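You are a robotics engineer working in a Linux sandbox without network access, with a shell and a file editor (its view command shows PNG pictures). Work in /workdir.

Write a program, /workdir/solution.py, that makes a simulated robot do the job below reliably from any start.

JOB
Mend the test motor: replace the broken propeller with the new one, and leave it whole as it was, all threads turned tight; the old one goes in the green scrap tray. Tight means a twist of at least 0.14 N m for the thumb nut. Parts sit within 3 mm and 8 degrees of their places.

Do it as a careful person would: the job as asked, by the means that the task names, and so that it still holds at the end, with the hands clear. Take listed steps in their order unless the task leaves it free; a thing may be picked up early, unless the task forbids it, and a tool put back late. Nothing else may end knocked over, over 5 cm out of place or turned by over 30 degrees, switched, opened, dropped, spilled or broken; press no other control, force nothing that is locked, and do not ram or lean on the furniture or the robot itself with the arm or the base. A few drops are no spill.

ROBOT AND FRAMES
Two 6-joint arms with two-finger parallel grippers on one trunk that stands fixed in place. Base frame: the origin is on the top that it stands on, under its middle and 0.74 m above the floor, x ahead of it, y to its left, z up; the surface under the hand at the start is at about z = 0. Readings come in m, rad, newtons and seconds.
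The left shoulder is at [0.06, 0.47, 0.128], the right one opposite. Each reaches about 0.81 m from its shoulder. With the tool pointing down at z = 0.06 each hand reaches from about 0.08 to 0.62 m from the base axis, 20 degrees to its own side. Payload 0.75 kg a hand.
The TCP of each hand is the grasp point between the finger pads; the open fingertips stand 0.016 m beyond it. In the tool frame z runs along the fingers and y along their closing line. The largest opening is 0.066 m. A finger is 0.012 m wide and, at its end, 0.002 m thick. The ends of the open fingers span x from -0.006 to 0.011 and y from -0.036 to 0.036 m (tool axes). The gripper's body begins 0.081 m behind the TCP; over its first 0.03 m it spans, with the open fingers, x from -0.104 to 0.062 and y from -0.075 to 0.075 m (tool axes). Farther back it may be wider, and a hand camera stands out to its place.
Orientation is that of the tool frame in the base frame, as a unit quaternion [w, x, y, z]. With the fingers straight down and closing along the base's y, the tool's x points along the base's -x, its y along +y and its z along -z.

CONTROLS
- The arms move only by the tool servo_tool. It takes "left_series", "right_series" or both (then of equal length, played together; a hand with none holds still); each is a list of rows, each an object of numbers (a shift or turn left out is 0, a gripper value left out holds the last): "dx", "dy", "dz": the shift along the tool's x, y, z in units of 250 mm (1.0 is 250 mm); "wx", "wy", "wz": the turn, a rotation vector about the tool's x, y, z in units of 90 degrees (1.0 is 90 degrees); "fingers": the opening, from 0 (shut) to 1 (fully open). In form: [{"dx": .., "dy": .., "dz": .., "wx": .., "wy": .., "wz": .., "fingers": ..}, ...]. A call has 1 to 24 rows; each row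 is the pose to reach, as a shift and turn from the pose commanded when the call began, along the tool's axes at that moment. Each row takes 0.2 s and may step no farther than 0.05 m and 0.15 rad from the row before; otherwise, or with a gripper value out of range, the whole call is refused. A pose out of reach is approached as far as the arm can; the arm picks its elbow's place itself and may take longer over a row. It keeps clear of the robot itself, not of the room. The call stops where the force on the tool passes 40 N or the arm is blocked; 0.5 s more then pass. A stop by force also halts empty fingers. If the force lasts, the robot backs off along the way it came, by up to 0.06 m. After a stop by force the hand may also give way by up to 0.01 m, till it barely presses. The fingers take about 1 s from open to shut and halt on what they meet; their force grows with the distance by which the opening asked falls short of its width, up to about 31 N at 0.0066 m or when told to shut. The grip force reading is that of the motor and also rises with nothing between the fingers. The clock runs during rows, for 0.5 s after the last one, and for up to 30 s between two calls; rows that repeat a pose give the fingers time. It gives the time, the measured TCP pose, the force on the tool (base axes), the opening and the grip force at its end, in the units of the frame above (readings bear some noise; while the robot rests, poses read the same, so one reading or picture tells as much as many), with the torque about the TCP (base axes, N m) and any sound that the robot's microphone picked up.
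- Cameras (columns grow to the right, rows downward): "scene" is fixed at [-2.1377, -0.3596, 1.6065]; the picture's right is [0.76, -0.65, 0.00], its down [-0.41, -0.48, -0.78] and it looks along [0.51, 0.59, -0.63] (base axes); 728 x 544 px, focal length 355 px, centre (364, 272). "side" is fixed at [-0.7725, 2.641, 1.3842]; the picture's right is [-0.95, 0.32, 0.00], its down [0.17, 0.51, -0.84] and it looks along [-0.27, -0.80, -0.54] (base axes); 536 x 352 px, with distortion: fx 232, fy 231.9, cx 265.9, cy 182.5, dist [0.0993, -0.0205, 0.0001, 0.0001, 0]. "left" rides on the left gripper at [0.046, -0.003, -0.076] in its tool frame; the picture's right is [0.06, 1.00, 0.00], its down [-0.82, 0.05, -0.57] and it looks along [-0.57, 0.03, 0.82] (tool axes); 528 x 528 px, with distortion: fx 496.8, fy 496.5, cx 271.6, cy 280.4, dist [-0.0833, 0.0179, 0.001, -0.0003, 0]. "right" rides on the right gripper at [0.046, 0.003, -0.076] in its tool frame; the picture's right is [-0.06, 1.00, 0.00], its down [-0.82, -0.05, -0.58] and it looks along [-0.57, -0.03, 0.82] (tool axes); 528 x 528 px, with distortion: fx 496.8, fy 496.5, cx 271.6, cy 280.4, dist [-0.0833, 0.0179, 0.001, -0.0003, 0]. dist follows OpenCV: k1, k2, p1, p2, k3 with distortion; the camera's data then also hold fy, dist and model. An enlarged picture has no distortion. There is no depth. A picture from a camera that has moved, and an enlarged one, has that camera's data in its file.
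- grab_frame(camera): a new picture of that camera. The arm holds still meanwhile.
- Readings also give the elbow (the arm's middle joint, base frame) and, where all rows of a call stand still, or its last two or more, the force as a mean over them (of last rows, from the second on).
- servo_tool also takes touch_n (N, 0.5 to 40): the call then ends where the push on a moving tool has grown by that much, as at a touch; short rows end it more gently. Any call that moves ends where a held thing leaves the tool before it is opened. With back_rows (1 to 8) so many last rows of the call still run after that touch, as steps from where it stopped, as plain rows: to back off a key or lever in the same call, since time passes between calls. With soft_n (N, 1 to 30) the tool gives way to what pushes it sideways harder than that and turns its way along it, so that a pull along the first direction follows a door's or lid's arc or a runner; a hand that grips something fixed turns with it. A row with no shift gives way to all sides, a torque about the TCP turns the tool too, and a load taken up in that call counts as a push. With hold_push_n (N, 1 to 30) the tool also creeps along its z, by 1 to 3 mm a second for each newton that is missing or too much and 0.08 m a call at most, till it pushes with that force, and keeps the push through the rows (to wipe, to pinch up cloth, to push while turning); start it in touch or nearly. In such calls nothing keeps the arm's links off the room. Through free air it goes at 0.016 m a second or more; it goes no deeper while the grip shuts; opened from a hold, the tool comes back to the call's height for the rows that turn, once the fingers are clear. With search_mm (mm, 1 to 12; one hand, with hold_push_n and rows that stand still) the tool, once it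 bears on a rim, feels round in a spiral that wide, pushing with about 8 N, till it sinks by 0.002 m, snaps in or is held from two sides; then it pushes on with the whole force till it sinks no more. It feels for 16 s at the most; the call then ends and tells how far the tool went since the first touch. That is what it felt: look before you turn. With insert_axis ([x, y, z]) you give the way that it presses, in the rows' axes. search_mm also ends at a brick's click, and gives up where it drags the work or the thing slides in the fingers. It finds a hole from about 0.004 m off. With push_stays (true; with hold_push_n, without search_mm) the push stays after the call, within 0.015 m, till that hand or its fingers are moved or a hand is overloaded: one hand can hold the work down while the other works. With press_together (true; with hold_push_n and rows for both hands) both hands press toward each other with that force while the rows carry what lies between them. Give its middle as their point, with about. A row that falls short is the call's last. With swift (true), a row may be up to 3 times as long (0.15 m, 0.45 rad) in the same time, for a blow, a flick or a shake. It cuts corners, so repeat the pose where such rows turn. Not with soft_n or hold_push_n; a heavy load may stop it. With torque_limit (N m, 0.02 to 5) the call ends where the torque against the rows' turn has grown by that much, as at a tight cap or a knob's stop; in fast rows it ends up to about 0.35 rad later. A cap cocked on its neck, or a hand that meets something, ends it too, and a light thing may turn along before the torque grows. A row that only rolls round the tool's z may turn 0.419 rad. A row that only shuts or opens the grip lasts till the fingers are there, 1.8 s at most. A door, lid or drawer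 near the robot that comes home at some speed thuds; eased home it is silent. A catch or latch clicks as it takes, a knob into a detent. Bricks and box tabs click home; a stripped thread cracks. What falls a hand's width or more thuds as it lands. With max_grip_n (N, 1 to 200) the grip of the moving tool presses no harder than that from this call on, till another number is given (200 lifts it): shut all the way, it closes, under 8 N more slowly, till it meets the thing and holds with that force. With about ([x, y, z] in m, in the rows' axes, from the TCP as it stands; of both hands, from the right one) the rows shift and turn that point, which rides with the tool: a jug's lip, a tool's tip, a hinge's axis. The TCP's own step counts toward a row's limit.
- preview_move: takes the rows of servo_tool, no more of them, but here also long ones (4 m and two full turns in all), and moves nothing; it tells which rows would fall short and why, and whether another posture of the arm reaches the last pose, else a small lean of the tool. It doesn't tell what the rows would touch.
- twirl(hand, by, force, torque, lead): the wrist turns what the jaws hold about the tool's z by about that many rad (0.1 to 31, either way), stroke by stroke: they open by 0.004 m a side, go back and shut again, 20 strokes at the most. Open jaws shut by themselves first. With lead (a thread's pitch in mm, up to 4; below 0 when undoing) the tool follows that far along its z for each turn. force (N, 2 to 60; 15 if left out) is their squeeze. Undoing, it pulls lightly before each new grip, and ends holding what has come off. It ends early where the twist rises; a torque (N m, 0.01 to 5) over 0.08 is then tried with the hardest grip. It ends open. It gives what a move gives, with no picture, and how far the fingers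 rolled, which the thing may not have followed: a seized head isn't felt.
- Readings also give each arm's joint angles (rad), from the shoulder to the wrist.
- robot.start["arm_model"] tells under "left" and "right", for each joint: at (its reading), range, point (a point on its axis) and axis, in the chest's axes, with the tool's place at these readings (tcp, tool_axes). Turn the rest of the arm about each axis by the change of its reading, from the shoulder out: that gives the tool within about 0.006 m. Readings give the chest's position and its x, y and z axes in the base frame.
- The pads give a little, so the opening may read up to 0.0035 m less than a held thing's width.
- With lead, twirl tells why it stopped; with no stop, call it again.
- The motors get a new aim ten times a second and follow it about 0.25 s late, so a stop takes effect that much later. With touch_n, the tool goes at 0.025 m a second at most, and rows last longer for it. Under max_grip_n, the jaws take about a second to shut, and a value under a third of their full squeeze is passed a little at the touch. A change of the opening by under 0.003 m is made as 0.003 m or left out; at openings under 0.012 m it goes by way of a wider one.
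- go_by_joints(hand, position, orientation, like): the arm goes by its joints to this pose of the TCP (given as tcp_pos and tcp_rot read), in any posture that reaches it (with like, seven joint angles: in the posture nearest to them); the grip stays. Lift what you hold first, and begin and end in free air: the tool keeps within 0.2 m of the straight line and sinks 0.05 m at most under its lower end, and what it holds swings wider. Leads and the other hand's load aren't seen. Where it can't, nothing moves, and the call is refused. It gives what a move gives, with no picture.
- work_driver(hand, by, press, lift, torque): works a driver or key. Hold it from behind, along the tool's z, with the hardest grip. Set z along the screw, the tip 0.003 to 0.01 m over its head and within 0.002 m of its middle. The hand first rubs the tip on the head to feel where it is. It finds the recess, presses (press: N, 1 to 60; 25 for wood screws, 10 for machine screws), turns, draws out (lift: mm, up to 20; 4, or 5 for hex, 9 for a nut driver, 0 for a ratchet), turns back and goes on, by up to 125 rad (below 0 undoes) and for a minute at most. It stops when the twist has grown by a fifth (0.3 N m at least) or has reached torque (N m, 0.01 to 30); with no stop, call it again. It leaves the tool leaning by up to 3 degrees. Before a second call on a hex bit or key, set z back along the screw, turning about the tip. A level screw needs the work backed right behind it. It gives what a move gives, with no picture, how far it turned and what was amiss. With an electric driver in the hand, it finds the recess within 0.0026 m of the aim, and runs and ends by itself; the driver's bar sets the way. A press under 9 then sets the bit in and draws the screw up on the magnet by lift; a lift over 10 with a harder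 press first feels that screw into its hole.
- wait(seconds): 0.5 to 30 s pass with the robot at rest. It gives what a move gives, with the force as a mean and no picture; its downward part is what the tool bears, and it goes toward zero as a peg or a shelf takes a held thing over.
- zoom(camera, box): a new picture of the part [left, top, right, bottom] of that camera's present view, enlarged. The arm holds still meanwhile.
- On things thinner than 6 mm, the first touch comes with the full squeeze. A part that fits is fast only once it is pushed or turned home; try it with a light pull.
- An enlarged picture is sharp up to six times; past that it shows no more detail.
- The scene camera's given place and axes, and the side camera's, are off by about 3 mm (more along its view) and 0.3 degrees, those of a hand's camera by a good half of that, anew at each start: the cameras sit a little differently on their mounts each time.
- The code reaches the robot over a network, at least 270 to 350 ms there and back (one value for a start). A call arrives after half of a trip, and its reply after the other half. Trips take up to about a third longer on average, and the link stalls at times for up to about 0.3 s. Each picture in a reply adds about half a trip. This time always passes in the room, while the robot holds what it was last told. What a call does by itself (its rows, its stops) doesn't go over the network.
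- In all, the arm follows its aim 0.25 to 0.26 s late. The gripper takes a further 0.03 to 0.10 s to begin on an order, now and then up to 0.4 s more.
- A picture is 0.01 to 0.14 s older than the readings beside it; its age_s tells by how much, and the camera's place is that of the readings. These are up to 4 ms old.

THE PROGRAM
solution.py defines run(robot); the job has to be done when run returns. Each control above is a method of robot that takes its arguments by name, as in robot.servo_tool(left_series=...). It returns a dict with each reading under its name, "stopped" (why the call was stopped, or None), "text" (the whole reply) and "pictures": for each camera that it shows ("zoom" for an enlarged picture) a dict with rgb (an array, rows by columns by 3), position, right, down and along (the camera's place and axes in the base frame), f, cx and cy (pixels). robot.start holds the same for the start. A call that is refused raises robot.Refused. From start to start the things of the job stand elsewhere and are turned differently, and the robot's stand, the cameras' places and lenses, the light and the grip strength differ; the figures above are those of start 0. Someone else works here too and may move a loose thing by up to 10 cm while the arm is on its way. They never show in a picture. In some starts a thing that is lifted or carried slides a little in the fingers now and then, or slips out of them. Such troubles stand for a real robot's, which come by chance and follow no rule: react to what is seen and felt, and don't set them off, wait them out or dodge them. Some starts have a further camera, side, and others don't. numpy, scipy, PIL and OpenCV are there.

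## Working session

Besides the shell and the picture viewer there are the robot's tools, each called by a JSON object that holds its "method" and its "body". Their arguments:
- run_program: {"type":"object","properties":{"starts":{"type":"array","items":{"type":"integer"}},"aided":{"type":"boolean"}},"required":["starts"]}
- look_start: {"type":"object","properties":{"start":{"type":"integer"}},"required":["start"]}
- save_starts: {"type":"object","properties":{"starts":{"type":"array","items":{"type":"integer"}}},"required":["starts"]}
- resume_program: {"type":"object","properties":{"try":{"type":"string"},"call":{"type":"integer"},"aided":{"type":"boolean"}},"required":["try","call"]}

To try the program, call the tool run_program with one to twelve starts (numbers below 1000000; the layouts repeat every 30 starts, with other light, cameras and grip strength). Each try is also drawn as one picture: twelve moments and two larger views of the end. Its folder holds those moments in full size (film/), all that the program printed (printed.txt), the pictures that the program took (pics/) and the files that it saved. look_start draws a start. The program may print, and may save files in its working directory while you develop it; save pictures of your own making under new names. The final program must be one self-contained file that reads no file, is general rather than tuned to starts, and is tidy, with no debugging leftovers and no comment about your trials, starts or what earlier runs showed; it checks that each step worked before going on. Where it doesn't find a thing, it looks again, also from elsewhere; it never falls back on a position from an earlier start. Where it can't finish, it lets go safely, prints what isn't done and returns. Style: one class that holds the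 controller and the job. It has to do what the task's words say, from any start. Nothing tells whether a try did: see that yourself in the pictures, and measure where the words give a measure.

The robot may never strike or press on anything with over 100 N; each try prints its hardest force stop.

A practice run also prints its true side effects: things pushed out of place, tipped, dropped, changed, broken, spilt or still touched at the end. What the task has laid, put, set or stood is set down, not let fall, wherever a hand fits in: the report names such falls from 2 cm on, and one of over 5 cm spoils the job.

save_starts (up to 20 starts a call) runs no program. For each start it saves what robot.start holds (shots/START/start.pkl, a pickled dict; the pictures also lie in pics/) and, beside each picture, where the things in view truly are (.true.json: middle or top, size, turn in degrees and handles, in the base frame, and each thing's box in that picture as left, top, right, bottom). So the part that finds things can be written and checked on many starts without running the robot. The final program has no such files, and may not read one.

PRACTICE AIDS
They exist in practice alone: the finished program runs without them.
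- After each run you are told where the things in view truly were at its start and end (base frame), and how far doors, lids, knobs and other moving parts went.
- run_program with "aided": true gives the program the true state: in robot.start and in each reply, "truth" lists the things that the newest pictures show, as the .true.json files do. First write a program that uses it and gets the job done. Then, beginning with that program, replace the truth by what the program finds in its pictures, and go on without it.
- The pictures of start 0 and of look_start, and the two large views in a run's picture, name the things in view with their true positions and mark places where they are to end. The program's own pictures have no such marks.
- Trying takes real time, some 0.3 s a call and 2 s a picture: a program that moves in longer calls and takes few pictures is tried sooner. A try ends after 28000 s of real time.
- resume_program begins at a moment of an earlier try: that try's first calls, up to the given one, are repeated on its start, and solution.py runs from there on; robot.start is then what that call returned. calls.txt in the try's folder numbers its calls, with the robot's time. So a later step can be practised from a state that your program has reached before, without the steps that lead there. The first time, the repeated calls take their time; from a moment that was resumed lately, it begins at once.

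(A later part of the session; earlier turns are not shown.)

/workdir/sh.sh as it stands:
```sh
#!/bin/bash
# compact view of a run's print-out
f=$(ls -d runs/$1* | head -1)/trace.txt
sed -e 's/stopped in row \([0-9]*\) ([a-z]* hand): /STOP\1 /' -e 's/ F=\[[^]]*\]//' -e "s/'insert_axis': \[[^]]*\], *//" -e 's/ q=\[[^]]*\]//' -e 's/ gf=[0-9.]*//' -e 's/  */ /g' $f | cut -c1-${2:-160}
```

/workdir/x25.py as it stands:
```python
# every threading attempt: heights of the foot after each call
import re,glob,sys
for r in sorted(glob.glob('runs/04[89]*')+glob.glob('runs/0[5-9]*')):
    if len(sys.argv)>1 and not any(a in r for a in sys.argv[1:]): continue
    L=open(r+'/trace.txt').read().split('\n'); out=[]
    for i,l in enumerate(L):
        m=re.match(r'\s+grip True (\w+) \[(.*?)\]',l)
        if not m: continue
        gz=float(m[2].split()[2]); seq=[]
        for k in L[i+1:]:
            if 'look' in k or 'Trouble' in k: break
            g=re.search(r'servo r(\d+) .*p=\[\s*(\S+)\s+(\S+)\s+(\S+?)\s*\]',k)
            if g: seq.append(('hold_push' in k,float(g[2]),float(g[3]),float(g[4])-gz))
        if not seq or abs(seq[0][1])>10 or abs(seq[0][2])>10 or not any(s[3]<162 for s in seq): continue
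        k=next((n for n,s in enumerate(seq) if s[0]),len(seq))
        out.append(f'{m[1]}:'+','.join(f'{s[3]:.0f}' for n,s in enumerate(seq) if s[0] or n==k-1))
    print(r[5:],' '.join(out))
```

{"method": "run_program", "body": {"starts": [18,19,20,21], "aided": true}}

```text
start 18: the program ran to its end; ended at 777 s after 358 calls; force stops 0; side effects: none; picture: runs/049_start18/film.png
truly, at the start (base frame, m): drive plate middle [0.39, -0.04, 0.111], turned -90.0 degrees; new propeller middle [0.318, -0.227, 0.03], turned 23.0 degrees; spinner cone middle [0.39, -0.04, 0.154], turned -90.0 degrees; broken propeller middle [0.39, -0.033, 0.119], turned -90.0 degrees; scrap top [0.35, 0.19, 0.004], turned -90.0 degrees; peg block middle [0.318, -0.227, 0.016], turned 23.0 degrees; green scrap tray middle [0.35, 0.19, 0.018], turned -90.0 degrees; motor test stand middle [0.39, -0.04, 0.079], turned -90.0 degrees; receiver pack middle [0.32, 0.36, 0.015], turned -86.0 degrees; radio receiver middle [0.44, 0.36, 0.01], turned -93.0 degrees; leaflet middle [0.627, -0.001, 0.133], turned -91.0 degrees
truly, at the end (base frame, m): new propeller middle [0.39, -0.04, 0.119], turned -90.0 degrees; spinner cone middle [0.39, -0.04, 0.154], turned 176.0 degrees; broken propeller middle [0.345, 0.189, 0.01], turned 0.0 degrees; scrap top [0.35, 0.19, 0.004], turned -90.0 degrees; peg block middle [0.317, -0.227, 0.016], turned 24.0 degrees; receiver pack middle [0.32, 0.36, 0.015], turned -86.0 degrees; clamp bar middle [0.26, 0.49, 0.022], turned -90.0 degrees; green scrap tray middle [0.35, 0.19, 0.018], turned -90.0 degrees; motor test stand middle [0.39, -0.04, 0.079], turned -90.0 degrees; radio receiver middle [0.44, 0.36, 0.01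], turned -93.0 degrees; small parts board middle [0.26, 0.572, 0.012], turned -90.0 degrees; radio bay middle [0.42, 0.57, 0.041], turned -90.0 degrees
DROP nut [-193.18  -31.8   221.65] True
Trouble: the right hand was stopped on its way (injected slip).
DROP new [ -71.98 -188.14  195.14] False
Trouble: the right hand was stopped on its way (injected slip).
The motor is mended.

start 19: the program ran to its end; ended at 895 s after 406 calls; force stops 0; side effects: none; picture: runs/049_start19/film.png
truly, at the start (base frame, m): drive plate middle [0.39, -0.04, 0.111], turned -90.0 degrees; new propeller middle [0.249, -0.211, 0.03], turned -26.0 degrees; spinner cone middle [0.39, -0.04, 0.154], turned -90.0 degrees; broken propeller middle [0.39, -0.033, 0.119], turned -90.0 degrees; scrap top [0.35, 0.19, 0.004], turned -90.0 degrees; motor test stand middle [0.39, -0.04, 0.079], turned -90.0 degrees; peg block middle [0.249, -0.211, 0.016], turned -26.0 degrees; green scrap tray middle [0.35, 0.19, 0.018], turned -90.0 degrees; leaflet middle [0.583, -0.105, 0.133], turned -89.0 degrees; receiver pack middle [0.32, 0.36, 0.015], turned -86.0 degrees; radio receiver middle [0.44, 0.36, 0.01], turned -93.0 degrees
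truly, at the end (base frame, m): new propeller middle [0.395, -0.045, 0.119], turned -93.0 degrees; prop washer middle [0.394, -0.045, 0.129], turned -115.0 degrees; thumb nut middle [0.394, -0.045, 0.138], turned -114.0 degrees; spinner cone middle [0.394, -0.045, 0.154], turned -92.0 degrees; broken propeller middle [0.348, 0.198, 0.01], turned 1.0 degrees; scrap top [0.35, 0.19, 0.004], turned -90.0 degrees; peg block middle [0.249, -0.211, 0.016], turned -26.0 degrees; receiver pack middle [0.32, 0.36, 0.015], turned -86.0 degrees; clamp bar middle [0.26, 0.49, 0.022], turned -90.0 degrees; motor test stand middle [0.394, -0.045, 0.079], turned -95.0 degrees; green scrap tray middle [0.35, 0.19, 0.018], turned -90.0 degrees; radio receiver middle [0.44, 0.36, 0.01], turned -93.0 degrees; leaflet middle [0.583, -0.105, 0.133], turned -89.0 degrees; small parts board middle [0.26, 0.572, 0.012], turned -90.0 degrees; radio bay middle [0.42, 0.57, 0.041], turned -90.0 degrees
DROP nut [-175.97  -16.29  221.53] True
Trouble: the right hand was stopped on its way (injected slip).
Trouble: the thumb nut is not where it was.
Trouble: the thumb nut is not where it was.
DROP old [-181.9    93.44  214.64] True
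Trouble: the right hand was stopped on its way (injected slip).
DROP new [-143.64 -170.25  194.8 ] False
Trouble: the right hand was stopped on its way (injected slip).
DROP washer [-112.29  -33.5   220.64] True
Trouble: the right hand was stopped on its way (injected slip).
The motor is mended.

start 20: the program ran to its end; ended at 1000 s after 455 calls; force stops 0; side effects: none; picture: runs/049_start20/film.png
truly, at the start (base frame, m): drive plate middle [0.39, -0.04, 0.111], turned -90.0 degrees; new propeller middle [0.375, -0.203, 0.03], turned 15.0 degrees; spinner cone middle [0.39, -0.04, 0.154], turned -90.0 degrees; broken propeller middle [0.39, -0.033, 0.119], turned -90.0 degrees; scrap top [0.35, 0.19, 0.004], turned -90.0 degrees; peg block middle [0.375, -0.203, 0.016], turned 15.0 degrees; green scrap tray middle [0.35, 0.19, 0.018], turned -90.0 degrees; motor test stand middle [0.39, -0.04, 0.079], turned -90.0 degrees; receiver pack middle [0.32, 0.36, 0.015], turned -86.0 degrees; leaflet middle [0.621, 0.013, 0.133], turned -93.0 degrees; radio receiver middle [0.44, 0.36, 0.01], turned -93.0 degrees
truly, at the end (base frame, m): drive plate middle [0.39, -0.04, 0.111], turned -90.0 degrees; new propeller middle [0.39, -0.04, 0.119], turned -90.0 degrees; prop washer middle [0.39, -0.04, 0.129], turned -119.0 degrees; thumb nut middle [0.39, -0.04, 0.138], turned 147.0 degrees; spinner cone middle [0.39, -0.04, 0.154], turned 115.0 degrees; broken propeller middle [0.341, 0.19, 0.01], turned 0.0 degrees; scrap top [0.35, 0.19, 0.004], turned -90.0 degrees; peg block middle [0.374, -0.204, 0.016], turned 15.0 degrees; receiver pack middle [0.32, 0.36, 0.015], turned -86.0 degrees; clamp bar middle [0.26, 0.49, 0.022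], turned -90.0 degrees; green scrap tray middle [0.35, 0.19, 0.018], turned -90.0 degrees; motor test stand middle [0.39, -0.04, 0.079], turned -90.0 degrees; radio receiver middle [0.44, 0.36, 0.01], turned -93.0 degrees; small parts board middle [0.26, 0.573, 0.012], turned -90.0 degrees; radio bay middle [0.42, 0.57, 0.041], turned -90.0 degrees
DROP nut [-193.04  -39.98  221.78] True
Trouble: the right hand was stopped on its way (injected slip).
DROP washer [  3.57  -1.55 182.42] False
Trouble: the washer did not come off.
DROP new [ -14.85 -163.36  219.84] True
Trouble: the right hand was stopped on its way (injected slip).
DROP nut [-183.07  -20.9   145.75] False
Trouble: the right hand was stopped on its way (injected slip).
DROP cone [-61.2    0.47 223.74] True
Trouble: the right hand was stopped on its way (injected slip).
Trouble: the left hand does not see the spinner cone in the other one.
The motor is mended.

start 21: the program ran to its end; ended at 691 s after 322 calls; force stops 0; side effects: none; picture: runs/049_start21/film.png
truly, at the start (base frame, m): drive plate middle [0.39, -0.04, 0.111], turned -90.0 degrees; new propeller middle [0.363, -0.236, 0.03], turned -28.0 degrees; spinner cone middle [0.39, -0.04, 0.154], turned -90.0 degrees; broken propeller middle [0.39, -0.033, 0.119], turned -90.0 degrees; scrap top [0.35, 0.19, 0.004], turned -90.0 degrees; motor test stand middle [0.39, -0.04, 0.079], turned -90.0 degrees; green scrap tray middle [0.35, 0.19, 0.018], turned -90.0 degrees; peg block middle [0.363, -0.236, 0.016], turned -28.0 degrees; receiver pack middle [0.32, 0.36, 0.015], turned -86.0 degrees; leaflet middle [0.608, -0.087, 0.133], turned -89.0 degrees; radio receiver middle [0.44, 0.36, 0.01], turned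 -93.0 degrees
truly, at the end (base frame, m): new propeller middle [0.39, -0.04, 0.119], turned -90.0 degrees; spinner cone middle [0.39, -0.04, 0.154], turned 97.0 degrees; broken propeller middle [0.343, 0.19, 0.01], turned 0.0 degrees; scrap top [0.35, 0.19, 0.004], turned -90.0 degrees; peg block middle [0.362, -0.237, 0.016], turned -28.0 degrees; receiver pack middle [0.32, 0.36, 0.015], turned -86.0 degrees; clamp bar middle [0.26, 0.49, 0.022], turned -90.0 degrees; green scrap tray middle [0.35, 0.19, 0.018], turned -90.0 degrees; motor test stand middle [0.39, -0.04, 0.079], turned -90.0 degrees; radio receiver middle [0.44, 0.36, 0.01], turned -93.0 degrees; small parts board middle [0.26, 0.573, 0.012], turned -90.0 degrees; leaflet middle [0.608, -0.087, 0.133], turned -89.0 degrees; radio bay middle [0.42, 0.57, 0.041], turned -90.0 degrees
DROP cone [-128.77  -17.43  216.08] True
Trouble: the right hand was stopped on its way (injected slip).
DROP new [ -30.97 -156.03  221.34] True
Trouble: the right hand was stopped on its way (injected slip).
DROP cone [  2.28   0.65 157.74] False
Trouble: the spinner cone was stopped on its way down the shaft.
The motor is mended.
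```

```bash
cd /workdir; python3 x25.py 049; for s in 18 19 20 21; do echo "== $s"; grep -h "PICK\|DROP\|Trouble\|STAND" runs/049_start$s/trace.txt | cut -c1-70 | sed -e 's/  */ /g' -e 's/Trouble: the right hand was stopped.*//' -e 's/(0, 0, 0)//' | tr '\n' '|' ; echo; done; grep "TRUTH motor" runs/049_start19/trace.txt | uniq | cut -c1-70
```

```text
049_start18 new:158,158,157,140,114 washer:147,126 nut:158,159,158,154,141 cone:137,131
049_start19 new:158,149,122,114 washer:157,143,125 nut:153,141 cone:137,130
049_start20 new:162 new:158,145,127,114 washer:162 washer:157,142,125 nut:157,141 cone:136,131
049_start21 new:158,142,123,114 washer:159,144,127 nut:158,141 cone:139 cone:137,132,131
== 18
 STAND AT [388.82 -38.37 -0. ] [40.29 39.19]|DROP nut [-193.18 -31.8 221.65] True|| PICK right nut  0.0| PICK left old  0.0| PICK right new  0.0|DROP new [ -71.98 -188.14 195.14] False|| PICK right new  180.0| PICK right new  0.0| PICK right washer  0.0| PICK right nut  0.0| PICK right cone  0.0|
== 19
 STAND AT [388.66 -44.2 -0. ] [40.29 39.21]| STAND TURNED -3.2981967306653517 1.3515021928378965|DROP nut [-175.97 -16.29 221.53] True|| PICK right nut (-0.3, 0, 0) 0.0| PICK right nut  0.0|Trouble: the thumb nut is not where it was.| PICK right nut  0.0|Trouble: the thumb nut is not where it was.| PICK right nut  0.0|DROP old [-181.9 93.44 214.64] True|| PICK right old  0.0| PICK left old  0.0| PICK right new  0.0|DROP new [-143.64 -170.25 194.8 ] False|| PICK right new  180.0| PICK right new  0.0| PICK right washer  0.0|DROP washer [-112.29 -33.5 220.64] True|| PICK right washer  0.0| PICK right nut  0.0| PICK right cone  0.0|
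== 20
 STAND AT [387.68 -34.84 -0. ] [40.29 39.18]|DROP nut [-193.04 -39.98 221.78] True|| PICK right nut  180.0| PICK right nut  0.0|DROP washer [ 3.57 -1.55 182.42] False|Trouble: the washer did not come off.| PICK left old  0.0| PICK right new  0.0|DROP new [ -14.85 -163.36 219.84] True|| PICK right new  0.0| PICK right washer  0.0| PICK right nut  0.0|DROP nut [-183.07 -20.9 145.75] False|| PICK right nut  0.0| PICK right cone  0.0|DROP cone [-61.2 0.47 223.74] True|| PICK right cone (0, 0.35, 0) 118.0|Trouble: the left hand does not see the spinner cone in the other one.| PICK right cone  116.0| PICK right cone  0.0|
== 21
 STAND AT [387.19 -35.49 -0. ] [40.29 39.19]|DROP cone [-128.77 -17.43 216.08] True|| PICK right cone  0.0| PICK left old  0.0| PICK right new  0.0|DROP new [ -30.97 -156.03 221.34] True|| PICK right new  1.0| PICK right washer  0.0| PICK right nut  0.0| PICK right cone  0.0|DROP cone [ 2.28 0.65 157.74] False|Trouble: the spinner cone was stopped on its way down the shaft.| PICK right cone  0.0|
   TRUTH motor test stand [0.393, -0.043, 0.079] yaw -93.0 tilt 0 [0.0
   TRUTH motor test stand [0.394, -0.045, 0.079] yaw -95.0 tilt 0 [0.0
```

```bash
cd /workdir && ./sh.sh 049_start19 140 | grep -v "fit_part" > /tmp/t.txt; n=$(grep -n "STAND TURNED" /tmp/t.txt | head -1 | cut -d: -f1); sed -n "$((n-16)),+19p" /tmp/t.txt; echo ...; n=$(grep -n "PICK right nut (-0.3" /tmp/t.txt | head -1 | cut -d: -f1); sed -n "$((n-3)),+52p" /tmp/t.txt | cut -c1-110
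```

```text
#31 [54] servo r2 p=[ -0.6 0.6 154.1] r=[-0. 0.1 -0.2] Tz=0.03 gap=46.7 j7=0.888 
#32 look 10
 track 88 90 [-0.02 -0.24 -0.02 -0.01 0.07 -0.09]
#33 [56] servo r2 p=[ -0.2 -0.2 151.8] r=[ 0.1 -0.1 -0.3] Tz=-0.03 gap=46.7 j7=0.887 
#34 [59] servo r6 p=[ -0.1 -0.9 154.2] r=[ 0.4 -0.2 -109. ] Tz=0.06 gap=39.9 j7=2.782 
#35 look 11
 track 53 66 [-0.88 2.04 1. -0.17 -0.5 -0.01]
#36 [60] servo r2 p=[ 0.6 0.5 153.5] r=[ 0.9 -0.8 -109.5] Tz=0.05 gap=39.9 j7=2.791 
#37 [65] servo r15 {'max_grip_n': 200} p=[ -0.8 1.5 154.4] r=[ 1.2 -0. -149.8] Tz=-0.05 gap=25.8 j7=-2.786 
#38 [69] servo r15 p=[ -1.3 -0.9 155.1] r=[ 0.5 -0.8 -108.6] Tz=0.02 gap=39.9 j7=2.777 
#39 look 12
 track 52 64 [ 0.01 -0.14 -0.4 -0.03 0.01 -0.09]
#40 [74] servo r15 {'max_grip_n': 200} p=[ 0.6 -3.2 156.6] r=[ 1. -0.7 -150.5] Tz=-0.07 gap=25.8 j7=-2.782 
#41 [78] servo r15 p=[ 1.3 -2.1 159. ] r=[ 1.1 -0.8 -109.1] Tz=0.0 gap=39.9 j7=2.779 
#42 look 13
 track 52 66 [-5.49 4.18 0.02 -0.02 0.03 3.3 ]
 STAND TURNED -3.2981967306653517 1.3515021928378965
#43 [80] servo r2 p=[ -0.8 1.3 155.6] r=[ 1.2 -1. -109.6] Tz=-0.01 gap=39.9 j7=2.787 
#44 [84] servo r15 {'max_grip_n': 200} p=[ -0.4 1.6 156.3] r=[ 1.9 -0.4 -150.4] Tz=-0.07 gap=24.7 j7=-2.784 
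#45 [88] servo r15 p=[ -0.8 -0.4 156.3] r=[ 0.9 -1.3 -109. ] Tz=0.07 gap=39.5 j7=2.777 
...
#78 look 22
 step 0.058
 find_part nut 66 72 way 0 60 -52
 PICK right nut (-0.3, 0, 0) 0.0
#79 [173] servo r24 p=[-226. -100.7 221.4] r=[ 0.2 -0.3 128.4] Tz=-0.02 gap=47.1 j7=-1.023 
#80 [175] servo r6 p=[-254.7 -105.3 102.2] r=[ 20.1 -8.2 134. ] Tz=0.0 gap=47.1 j7=-1.391 
#81 [177] servo r6 p=[-266.4 -90.1 40.9] r=[ 20.2 -8.5 133.8] Tz=-0.01 gap=47.1 j7=-1.431 
#82 look 23
 step 0.01
 find_part nut 55 72 way 0 38 0
#83 [181] servo r5 {'touch_n': 12} p=[-275.9 -78.8 22.3] r=[ 20.4 -8.1 134. ] Tz=0.01 gap=47.1 j7=-1.426 
#84 look 24
#85 [182] servo r2 p=[-276.1 -80.3 20.9] r=[ 18.3 -6.9 133.3] Tz=-0.01 gap=47.1 j7=-1.356 
#86 [184] servo r2 {'max_grip_n': 200} p=[-276.5 -79.2 20.7] r=[ 18.1 -6.6 133.3] Tz=-0.02 gap=25.1 j7=-1.349 
#87 [186] servo r4 p=[-273. -85.1 48.5] r=[ 18.2 -6.6 133.6] Tz=0.03 gap=25.1 j7=-1.33 
#88 [188] servo r5 p=[-254.6 -104.3 101.9] r=[ 20.2 -8. 133.9] Tz=-0.05 gap=25.1 j7=-1.391 
#89 [192] servo r14 p=[-139.7 -52.2 220.1] r=[ 0.2 -0.1 90. ] Tz=0.05 gap=25.1 j7=-0.51 
#90 look 25
 grip False nut [ 5.5 0. 18.2] lean [-16.93 -0. ] yaw 0.0
 TRUTH thumb nut [0.253, -0.098, 0.206] yaw 56.0 tilt 15 [0.195, 0.216]
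#91 [196] servo r6 p=[-148.6 -50.8 79.9] r=[ 13.4 -13.2 89.4] Tz=-0.03 gap=25.1 j7=-0.684 
#92 [197] servo r3 p=[-149.2 -51.1 34.2] r=[ 13.8 -13.6 88.9] Tz=-0.03 gap=25.1 j7=-0.731 
#93 [199] servo r8 {'touch_n': 6} p=[-149.1 -50.2 20.9] r=[ 14.1 -13.9 89.2] Tz=0.0 gap=25.1 j7=-0.761 STOP6 t
#94 [201] servo r2 p=[-149.6 -50.8 20.8] r=[ 14. -13.6 89.3] Tz=0.02 gap=47.1 j7=-0.761 
#95 [202] servo r4 p=[-149.4 -51.8 77.8] r=[ 13.8 -13.4 88.8] Tz=0.01 gap=47.1 j7=-0.684 
#96 [208] servo r22 p=[-218.5 -49.9 200.5] r=[-0. -0.5 0.1] Tz=0.02 gap=47.1 j7=1.244 
#97 look 26
 step 0.013
 find_part nut 46 72 way 0 20 -78
 PICK right nut (0, 0, 0) 0.0
#98 [215] servo r23 p=[-147.9 -47.5 50.9] r=[ 0.5 0.3 89.9] Tz=-0.04 gap=47.1 j7=-0.49 
#99 look 27
 find_part nut 21 31 way 1 -44 1
Trouble: the thumb nut is not where it was.
#100 [220] servo r15 p=[-145.7 -49. 219.6] r=[-0.4 0.1 89.3] Tz=-0.01 gap=47.1 j7=-0.478 
#101 [224] servo r16 p=[-55. 5.2 196. ] r=[-0.1 0.5 0.9] Tz=0.08 gap=66.1 j7=0.949 
#102 look 28
 track 117 120 [ 0.95 0.25 0.47 0.01 0.35 -0.06]
 ON SHAFT nut None
#103 [228] servo r10 p=[-217.6 -51.8 202.4] r=[ 0.1 -0.8 -0. ] Tz=0.04 gap=66.1 j7=1.25 
#104 look 29
 step 0.012
 find_part nut 47 72 way 0 22 8
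 PICK right nut (0, 0, 0) 0.0
#105 [235] servo r24 p=[-116.6 -43.6 219.9] r=[ 0.6 -0.3 147.7] Tz=-0.02 gap=47.1 j7=-1.557 
#106 [238] servo r12 p=[-92. -41.7 47.4] r=[ 0.1 0.1 -179.9] Tz=0.01 gap=47.1 j7=-2.159 
#107 look 30
 find_part nut 47 72 way 9 10 12
Trouble: the thumb nut is not where it was.
#108 [243] servo r15 p=[-92.3 -41.3 213.4] r=[ -0.5 -0.1 -179.8] Tz=-0.08 gap=47.1 j7=-2.166 
#109 [249] servo r24 p=[-57.6 -7.5 223.8] r=[-0.1 -0.4 32.4] Tz=0.02 gap=66.1 j7=0.391 
#110 [251] servo r6 p=[-50.5 1.2 196.7] r=[-0.5 0.6 -0.4] Tz=0.06 gap=66.1 j7=0.96 
#111 look 31
```

```bash
cd /workdir; ls; wc -l src/*; cat mk.sh; cat src/00_head.py src/10_arm.py
```

```text
an1.py
an2.py
an3.py
an4.py
ba0.py
ba1.py
ba2.py
ba3.py
circ.py
col.py
crop.py
drop.py
e1.py
e2.py
e3.py
full.py
good_dev1.py
kin.py
lay.py
lib0.py
maps.py
mk.sh
mont.py
mv.py
off.py
pics
plot.py
res.py
rows.py
runs
sh.sh
shots
showlog.py
solution.py
src
src_bak1
src_bak2
src_bak3
src_bak4
src_bak5
st.py
start0
sub.py
t1.py
t2.py
t3.py
t4.py
t5.py
t6.py
tab.py
thr.py
tmp_a.py
tr.py
two.py
v
vis.py
x1.py
x10.py
x11.py
x12.py
x13.py
x14.py
x15.py
x16.py
x17.py
x18.py
x19.py
x2.py
x20.py
x21.py
x22.py
x23.py
x24.py
x25.py
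x26.py
x27.py
x28.py
x29.py
x3.py
x30.py
x31.py
x32.py
x4.py
x5.py
x6.py
x7.py
x8.py
x9.py
  163 src/00_head.py
  253 src/10_arm.py
  279 src/20_see.py
  242 src/30_parts.py
  368 src/40_bench.py
  219 src/50_shaft.py
  132 src/60_job.py
   80 src/90_dev.py
 1736 total
#!/bin/bash
cat src/[0-7]*.py src/90_dev.py "$@" > solution.py
"""Replace the broken propeller of the test motor.

The stack on the shaft is, from below: drive plate, propeller, washer, thumb
nut, spinner cone. The right hand takes it apart and builds it up again; the
left hand carries the old propeller to the scrap tray.

The arms' readings are off by millimetres and degrees, so every fine step is
guided by the hand's camera: an edge model of the test stand gives the hand's
true pose, and edge models of the parts give their places on the bench and in
the fingers. A pose is a pair (position, rotation matrix). Positions are in the
base frame, anchored at the stand.
"""
import cv2
import numpy as np
from scipy.spatial.transform import Rotation

UP = np.array([0.0, 0.0, 1.0])
DOWN = np.diag([-1.0, 1.0, -1.0])           # fingers down, closing along y
OTHER = {"right": "left", "left": "right"}
SIDE = {"right": 1, "left": -1}             # the left arm is the mirror image of the right one
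HOME = {"right": np.array([0.28, -0.25, 0.25]), "left": np.array([0.22, 0.32, 0.27])}
MEET = np.array([0.28, 0, 0.31])            # where one hand passes a part to the other
JOINTS = [0, 1, 3, 4, 5, 6]                 # the six live joints of the readings
PLAY = np.array([4.5, 9, 7, 1.5, 2, 5]) * 1e-3   # rad by which friction makes a joint trail
UPPER_ARM, WALL = 0.3, 0.55                 # a wall runs this far to the right of the test stand
SWING = 1.31                                # a shoulder turned farther inward brings the arm to the mast
ELBOW = 0.33                                # a straighter elbow makes the hand's height unsteady
WRIST, REACH = 0.2, 0.62                    # from the wrist to the TCP, and at the most to the shoulder
AHEAD = np.array([0.39, -0.04, 0])          # where the search for the test stand begins
FULL_GAP = 0.066
TIP = 0.016                                 # fingertips beyond the TCP

# The camera on the right hand (the left one is its mirror image) and the
# outline of the open fingers, in the tool frame.
CAMERA_AT = np.array([0.0464, 0.0028, -0.0755])
CAMERA_AXES = np.array([[-0.0598, 0.9982, 0.0], [-0.8167, -0.0489, -0.575], [-0.5739, -0.0344, 0.8182]])
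FINGER_LINES = np.array([
    [8.5, -32.8, 16, -2.0, -32.8, 16], [-1.4, -33, 16, -7.7, -33, -20], [8.65, -35, 16, 11.1, -50, -4],
    [8.5, 32.5, 16, -2.0, 32.5, 16], [-2.1, 33, 16, -7.8, 33, -20], [8.65, 35, 16, 10.95, 50, -4],
]).reshape(6, 2, 3) * 1e-3

# The stand, about the foot of its shaft: (half x, half y, bottom, top, bevel).
BASE = (0.0552, 0.0703, 0.0017, 0.018, 0.0025)
FLANGE = (0.028, 0.028, 0.0603, 0.0639, 0.0008)
BELL_R, BELL_LOW, BELL_HIGH = 0.021, 0.0722, 0.096
PLATE_R, PLATE_LOW, PLATE_HIGH = 0.0211, 0.108, 0.113
SHAFT_R, SHAFT_TOP = 0.004, 0.157
CONE_SEAT, CONE_BORE = 0.129, 0.0195        # the cone's bore begins this far above its foot
CONE_MOUTH = 0.0175                         # the radius of its hollow
CONE_Z = np.array([0, 6, 11, 17, 23, 29, 35, 40, 45, 48, 51]) * 1e-3
CONE_R = np.array([21, 21.05, 21, 20.7, 19.9, 18.2, 15.8, 13.3, 10, 7.3, 3.8]) * 1e-3

GREY, PLAIN, ORANGE, RED, BLUE, YELLOW = range(6)   # channels for edges; PLAIN is grey without light lettering
DISC = cv2.getStructuringElement(cv2.MORPH_ELLIPSE, (11, 11))

# The parts. A part's frame stands in the middle of its foot; a propeller's blades lie along its x.
RADIUS = {"cone": 0.021, "nut": 0.0132, "washer": 0.0129, "old": 0.0119, "new": 0.0119}
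HEIGHT = {"cone": 0.052, "nut": 0.012, "washer": 0.007, "old": 0.012, "new": 0.012}
SEAT = {"cone": CONE_SEAT, "nut": 0.132, "washer": 0.125, "old": PLATE_HIGH, "new": PLATE_HIGH}
CHANNEL = {"cone": RED, "nut": YELLOW, "washer": BLUE, "old": ORANGE, "new": ORANGE}
TITLE = {"cone": "spinner cone", "nut": "thumb nut", "washer": "washer",
         "old": "broken propeller", "new": "new propeller"}
PROPELLERS, RINGS = ("old", "new"), ("nut", "washer")
TWIN = {"old": "new", "new": "old"}
# A part on its side: its tilt, and the point to grip it at, along its axis and over the bench.
LYING = {"cone": (2.06, 0.01, 0.026), "nut": (1.57, 0.0075, 0.0132), "washer": (1.57, 0.0035, 0.0129),
         "old": (1.57, 0.006, 0.0119), "new": (1.57, 0.006, 0.0119)}
BORE_R, BLADE, NECK, NECK_R = 0.0044, 0.115, 0.003, 0.0085
BLADE_ROOT = np.array([                     # along a blade: radius, half width, height of the upper edge
    [16, 23, 30, 37, 44, 51, 58, 65], [7, 8.2, 9.3, 10, 10.5, 11, 11.3, 11.1], [10.3, 10.4, 10.4, 9.8, 9.1, 8.3, 7.9, 7.7],
]) * 1e-3
PEG_LEVEL = 0.024                           # the new propeller's foot on its block
UNKNOWN = 0.036                             # the height that is assumed for things on the bench
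BEHIND = 0.11                               # the bench is free this far behind the shaft; then comes a leaflet
LEAFLET = np.array([[0.12 + 0.7 * z, y, z] for y in np.arange(-0.3, 0.33, 0.02) for z in np.arange(0, 0.27, 0.02)])
TRAY = np.array([0.28, 0.11, 0.035])

GRIP = (np.array([0.0025, 0, 0.0182]), DOWN)    # a part in the fingers: the tips end just above its foot
NUT_GRIP = (np.array([0, 0, 0.0195]), DOWN)     # the nut on the axis that the wrist rolls about
BLADE_GRIP = (np.array([-0.05, 0, 0.011]), DOWN)    # a propeller by its blade, where the other hand has the hub
LEANS = (0, -0.3, 0.3, -0.6, 0.6)           # rad by which the hand may lean to get at a part
CARRY, CLEAR = 0.22, 0.184                  # TCP heights for carrying: as wished, and the least over the shaft
AIMS = np.array([[-0.6, 0], [-2.2, 0], [0.3, 1.5], [0.3, -1.5]]) * 1e-3     # where a bore is tried on the shaft's tip
PITCH, THREAD = 0.00125, 0.008              # of the nut: its lead, and its way from loose to home
TWIST = 0.2                                 # N m with which the nut is tightened
SWEEP = 2.8                                 # the wrist rolls this far to either side

# The map of the bench: the x and y of its cells.
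CELL = 0.0015
BENCH = np.stack(np.meshgrid(np.arange(-0.02, 0.62, CELL), np.arange(-0.62, 0.5, CELL), indexing="ij"), -1)


def turn(vector):
    return Rotation.from_rotvec(vector).as_matrix()


def turn_of(matrix):
    return Rotation.from_matrix(matrix).as_rotvec()


def unit(v):
    return v / (np.linalg.norm(v, axis=-1, keepdims=True) + 1e-12)


def square_up(matrix):
    u, _, vt = np.linalg.svd(np.asarray(matrix, float))
    return u @ vt


def upright(yaw):
    """Fingers straight down, turned by yaw about the vertical."""
    return turn(UP * yaw) @ DOWN


def yaw_of(hand, axes):
    """The hand's turn about the vertical, in the range through which its wrist rolls."""
    return SIDE[hand] * ((SIDE[hand] * np.arctan2(-axes[0, 1], axes[1, 1]) + 2.3) % (2 * np.pi) - 2.3)


def raised(pose, by):
    return pose[0] + UP * by, pose[1]


def chain(a, b):
    return a[0] + a[1] @ b[0], a[1] @ b[1]


def invert(a):
    return -a[1].T @ a[0], a[1].T


def turned_over(name, pose):
    return chain(pose, (UP * HEIGHT[name], DOWN))


def on_its_side(pose):
    return abs(pose[1][2, 2]) < 0.8


def drawn_back(pose, by):
    return pose[0] - by * pose[1][:, 2], pose[1]


def nudge(pose, step, pivot):
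    """The pose shifted by step[:3] and turned by step[3:] about the pivot."""
    r = turn(step[3:])
    return r @ (pose[0] - pivot) + pivot + step[:3], r @ pose[1]


def gap_between(a, b):
    """The shift and turn that lead from pose a to pose b."""
    return np.r_[b[0] - a[0], turn_of(b[1] @ a[1].T)]


def ring(radius, z, n=24):
    a = np.arange(n) * 2 * np.pi / n
    return np.c_[radius * np.cos(a), radius * np.sin(a), np.full(n, z)]


def corners(hx, hy, low, high):
    return np.array([[a * hx, b * hy, z] for a in (-1, 1) for b in (-1, 1) for z in (low, high)])


class MotorRepair:
    """The controller of both arms and the job itself."""

    def __init__(self, robot):
        self.robot = robot
        self.mishaps = (RuntimeError, ValueError, cv2.error, robot.Refused)
        self.now = dict(robot.start)
        self.chest = np.array(self.now["chest position"], float)
        self.model = self.now["arm_model"]
        self.play, self.given_mount, self.mount = {}, {}, {}
        self.error, self.doubt, self.rest = {}, {}, {}
        for hand, side in SIDE.items():
            self.play[hand] = np.zeros(6)
            self.given_mount[hand] = chain(invert(self.read_pose(hand)),
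                                           self.camera_pose(self.now["pictures"][hand]))
            axes = CAMERA_AXES * np.outer([side, 1, 1], [1, side, 1])
            self.mount[hand] = (CAMERA_AT * [1, side, 1], square_up(axes.T))
            # The error of the readings: six joint offsets and a shift, and what these leave over.
            self.error[hand] = np.zeros(9)
            self.doubt[hand] = np.diag([0.01, 0.01, 0.012, 0.05, 0.05, 0.05, 0.004, 0.004, 0.004]) ** 2
            self.rest[hand] = np.zeros(6)
        self.stand, self.heading = None, np.eye(3)  # the pose of the test stand
        self.wall = -np.inf
        self.on_shaft = ["old", "washer", "nut", "cone"]
        self.held = {"right": None, "left": None}   # the part in each hand
        self.grip = {}                              # its pose in the tool frame
        self.place = {}                             # where each loose thing was last
        self.taken = np.zeros(BENCH.shape[:2], bool)
        self.calibrated = set()                     # the hands whose camera mount is measured
        self.left_anchored = False                  # whether the left hand has seen the stand
        self.misses = 0                             # how often in a row the fingers have missed a part
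        self.snapped = False                        # whether the cone's catch has been heard

    # ------------------------------------------------------------------ kinematics

    def forward(self, hand, q):
        """The TCP's pose at these joint angles, and its Jacobian."""
        m = self.model[hand]
        rot, shift, axes, points = np.eye(3), self.chest, [], []
        for angle, j in zip(q, JOINTS):
            axis, point = unit(np.array(m["axis"][j])), np.array(m["point"][j])
            axes.append(rot @ axis)
            points.append(rot @ point + shift)
            step = cv2.Rodrigues(axis * (angle - m["at"][j]))[0]
            shift, rot = shift + rot @ (point - step @ point), rot @ step
        tcp = rot @ m["tcp"] + shift
        jacobian = np.vstack([np.cross(axes, tcp - np.array(points)).T, np.array(axes).T])
        return (tcp, rot @ square_up(np.array(m["tool_axes"]).T)), jacobian

    def inverse(self, hand, pose, q, swing=np.pi / 2, elbow=0.1):
        """The joint angles near q for a pose, and by how much they miss it. Where reach is short, the hand leans."""
        weight = np.array([1, 1, 1, 0.06, 0.06, 0.06])
        low, high = (np.array(self.model[hand]["range"])[JOINTS] + [0.03, -0.03]).T
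        high[0], low[2] = swing, elbow
        for _ in range(30):
            reached, jacobian = self.forward(hand, q)
            miss, jacobian = gap_between(reached, pose) * weight, jacobian * weight[:, None]
            step = np.linalg.solve(jacobian.T @ jacobian + 1e-6 * np.eye(6), jacobian.T @ miss)
            jacobian *= ~((q <= low) & (step < 0) | (q >= high) & (step > 0))
            step = np.linalg.solve(jacobian.T @ jacobian + 1e-6 * np.eye(6), jacobian.T @ miss)
            q, before = np.clip(q + step / max(1, np.abs(step).max() / 0.3), low, high), q
            if np.abs(q - before).max() < 5e-5:
                break
        return q, np.linalg.norm(miss)

    def read_joints(self, hand):
        return np.array(self.now[hand + "_joint angles"], float)[JOINTS]

    def read_pose(self, hand):
        """The pose as read; the joints give its turn more finely than the quaternion does."""
        return np.array(self.now[hand + "_tcp_pos"], float), self.forward(hand, self.read_joints(hand))[0][1]

    def joints(self, hand):
        return self.inverse(hand, self.read_pose(hand), self.read_joints(hand))[0]

    def gap(self, hand):
        return self.now[hand + "_finger_gap"]

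    def error_basis(self, hand, q):
        return np.c_[self.forward(hand, q)[1], np.eye(6)[:, :3]]

    def corrected(self, hand, pose, q):
        """Where the hand truly is when it reads this pose."""
        return nudge(pose, self.error_basis(hand, q) @ self.error[hand] + self.rest[hand], pose[0])

    def pose(self, hand):
        return self.corrected(hand, self.read_pose(hand), self.read_joints(hand))

    def pose_doubt(self, hand):
        """The covariance of the gap between the believed pose and one that is measured."""
        basis = self.error_basis(hand, self.read_joints(hand))
        return basis @ self.doubt[hand] @ basis.T + np.diag([0.0015] * 3 + [0.006] * 3) ** 2

    def learn_error(self, hand, read, true):
        """Take in one measurement of the true pose (a Kalman step)."""
        basis, seen = self.error_basis(hand, self.read_joints(hand)), gap_between(read, true)
        doubt = self.doubt[hand]
        gain = doubt @ basis.T @ np.linalg.inv(self.pose_doubt(hand))
        self.error[hand] = self.error[hand] + gain @ (seen - basis @ self.error[hand])
        self.doubt[hand] = doubt - gain @ basis @ doubt + np.diag([0.001] * 6 + [0.0005] * 3) ** 2
        self.rest[hand] = seen - basis @ self.error[hand]

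    def joints_for(self, hand, pose, q):
        """The joint readings at which the hand truly has this pose, and by how much it is out of reach."""
        for _ in range(2):
            error = self.error_basis(hand, q) @ self.error[hand] + self.rest[hand]
            q, miss = self.inverse(hand, nudge(pose, -error, pose[0]), q, SWING, ELBOW)
        elbow = self.model[hand]["point"][1][1] + UPPER_ARM * np.sin(q[0]) * np.sin(q[1])
        return q, max(miss, self.wall + 0.048 - elbow)

    def reaches(self, hand, pose, slack=1e-4):
        wrist = pose[0] - WRIST * pose[1][:, 2] - self.chest - self.model[hand]["point"][1]
        if np.arctan2(abs(wrist[1]), wrist[0]) > SWING + 0.03 or np.linalg.norm(wrist) > REACH:
            return False
        q = self.read_joints(hand)
        q[5] += SIDE[hand] * (yaw_of(hand, self.pose(hand)[1]) - yaw_of(hand, pose[1]))
        return self.joints_for(hand, pose, q)[1] < slack

    # ---------------------------------------------------------------------- motion

    def call(self, name, **arguments):
        reply = getattr(self.robot, name)(**arguments)
        self.now.update(reply)
        self.snapped |= "heard: snap" in reply["text"]
        return reply

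    @staticmethod
    def row(pose):
        shift, spin = pose[0] / 0.25, turn_of(pose[1]) / (np.pi / 2)
        return dict(zip(("dx", "dy", "dz", "wx", "wy", "wz"), map(float, np.r_[shift, spin])))

    def follow(self, hand, path, gap=None, **options):
        """Run through joint angles, leading each joint by the play that its friction takes up."""
        q, play = self.joints(hand), self.play[hand]
        begin, rows = invert(self.forward(hand, q + play)[0]), []
        for goal in path:
            share = np.clip(np.abs(goal - q) / (0.15 * PLAY) - 0.4, 0, 1)
            play, q = play + (np.sign(goal - q) * PLAY - play) * share, goal
            rows.append(self.row(chain(begin, self.forward(hand, q + play)[0])))
        if gap is not None:
            rows = [dict(row, fingers=float(np.clip(gap / FULL_GAP, 0, 1))) for row in rows]
        stopped = self.call("servo_tool", **{hand + "_series": rows}, **options)["stopped"]
        self.play[hand] = np.zeros(6) if stopped else play
        return stopped

    def line(self, hand, poses, speed):
        """Joint angles, one set a row, along straight lines through the true poses."""
        q, here, path = self.joints(hand), self.pose(hand), []
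        slack = self.joints_for(hand, here, q)[1] + 0.01
        for there in poses:
            step = gap_between(here, there)
            count = int(max(np.linalg.norm(step[:3]) / (0.2 * speed), np.linalg.norm(step[3:]) / 0.12)) + 1
            for k in range(1, count + 1):
                q, miss = self.joints_for(hand, nudge(here, step * k / count, here[0]), q)
                if miss > (slack if k < count else slack - 0.006):
                    raise RuntimeError(f"the {hand} hand cannot reach {np.round(there[0], 3)}")
                path.append(q)
            here = there
        return path

    def move(self, hand, *poses, speed=0.14, gap=None):
        """Go through free air."""
        for ways in (poses, poses[-1:]):
            path = self.line(hand, ways, speed)
            for first in range(0, len(path), 24):
                stopped = self.follow(hand, path[first:first + 24], gap)
                if stopped:
                    raise RuntimeError(f"the {hand} hand was stopped on its way ({stopped})")
            if np.linalg.norm(self.pose(hand)[0] - poses[-1][0]) < 0.013:
                return
        raise RuntimeError(f"the {hand} hand fell short of {np.round(poses[-1][0], 3)}")

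    def highest(self, hand, place, axes):
        """The pose at this place, or as little below it as is within reach and clear of the stand; else None."""
        near = self.stand is None or np.hypot(*(place - self.stand)[:2]) < 0.145
        for z in np.arange(place[2], CLEAR if near else 0.1, -0.005):
            if self.reaches(hand, (np.r_[place[:2], z], axes), 0.0015):
                return np.r_[place[:2], z], axes
        return None

    def rise(self, hand):
        """Go straight up, to the carrying height or as near to it as the arm reaches."""
        place, axes = self.pose(hand)
        pose = self.highest(hand, np.r_[place[:2], CARRY], upright(yaw_of(hand, axes)))
        if pose and pose[0][2] > place[2] + 0.01:
            self.move(hand, pose, speed=0.06)

    def retire(self, hand):
        if np.hypot(*(self.pose(hand)[0] - HOME[hand])[:2]) > 0.05:
            self.fly(hand, (HOME[hand], DOWN))

    def travel(self, hand, goal, gap=None):
        """Take the other hand out of the way and go to a pose."""
        self.retire(OTHER[hand])
        self.fly(hand, goal, gap)

    def fly(self, hand, goal, gap=None):
        """Go to a pose by way of the carrying height, swerving outward where the shoulder is too near."""
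        here, ways = self.pose(hand), []
        yaw, swing = yaw_of(hand, here[1]), yaw_of(hand, goal[1]) - yaw_of(hand, here[1])
        for share in np.linspace(0, 1, int(np.hypot(*(goal[0] - here[0])[:2]) / 0.06) + 3):
            x, y, z = here[0] + (goal[0] - here[0]) * share
            poses = (self.highest(hand, np.array([x + out, y, max(z, CARRY)]), upright(yaw + swing * share))
                     for out in (0, 0.03, 0.06, 0.1))
            way = next(filter(None, poses), None)
            if way and (share > 0 or way[0][2] > here[0][2] + 0.004):
                ways.append(way)
        self.move(hand, *ways, goal, gap=gap)

    def bend(self, hand, step):
        """The joint angles after a small step in x, y and yaw that the wrist makes alone: it has little friction."""
        q = self.joints(hand)
        return q + np.r_[0, 0, 0, np.linalg.solve(self.forward(hand, q)[1][[0, 1, 5], 3:], step)]

    def settle(self, hand, pose, sideways=0.001, upward=0.0015, lean=0.035, tries=8):
        """Work the hand up to a pose close by. The wrist does the fine part, with the elbow for the height."""
        for attempt in range(tries + 1):
            if self.now[hand + "_contact_force"][2] > 8:    # the fingertips bear on something
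                pose = raised(pose, max(self.pose(hand)[0][2] + 0.002 - pose[0][2], 0))
            miss = gap_between(self.pose(hand), pose)
            tilted = np.hypot(*miss[3:5]) > lean
            if np.hypot(*miss[:2]) < sideways and abs(miss[2]) < upward and abs(miss[5]) < 0.02 and not tilted:
                return True
            if attempt == tries:
                return False
            miss[2] *= abs(miss[2]) > upward
            if tilted or np.hypot(*miss[:2]) > 0.004 or abs(miss[2]) > 0.008:
                path = self.line(hand, [(self.pose(hand)[0] + miss[:3], pose[1])], 0.05)
            elif not miss[2]:
                path = [self.bend(hand, 0.8 * miss[[0, 1, 5]])]
            else:
                q = self.joints(hand)
                q[2:] += 0.7 * np.linalg.solve(self.forward(hand, q)[1][[0, 1, 2, 5], 2:], miss[[0, 1, 2, 5]])
                path = [q]
            self.follow(hand, path + path[-1:])

    def shift(self, hand, steps, **options):
        """Rows along the base's axes from the pose commanded last, for moves in touch."""
        axes = self.read_pose(hand)[1]
        rows = [self.row((axes.T @ step, np.eye(3))) for step in steps]
        before = self.joints(hand)
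        reply = self.call("servo_tool", **{hand + "_series": rows}, **options)
        moved = self.joints(hand) - before
        self.play[hand] = np.where(np.abs(moved) > 0.004, np.sign(moved) * PLAY, self.play[hand])
        if reply["stopped"]:
            self.play[hand] = np.zeros(6)
        return reply["stopped"]

    def set_gap(self, hand, gap, **options):
        row = {"fingers": float(np.clip(gap / FULL_GAP, 0, 1))}
        self.call("servo_tool", **{hand + "_series": [row, row]}, **options)
        return self.gap(hand)
```

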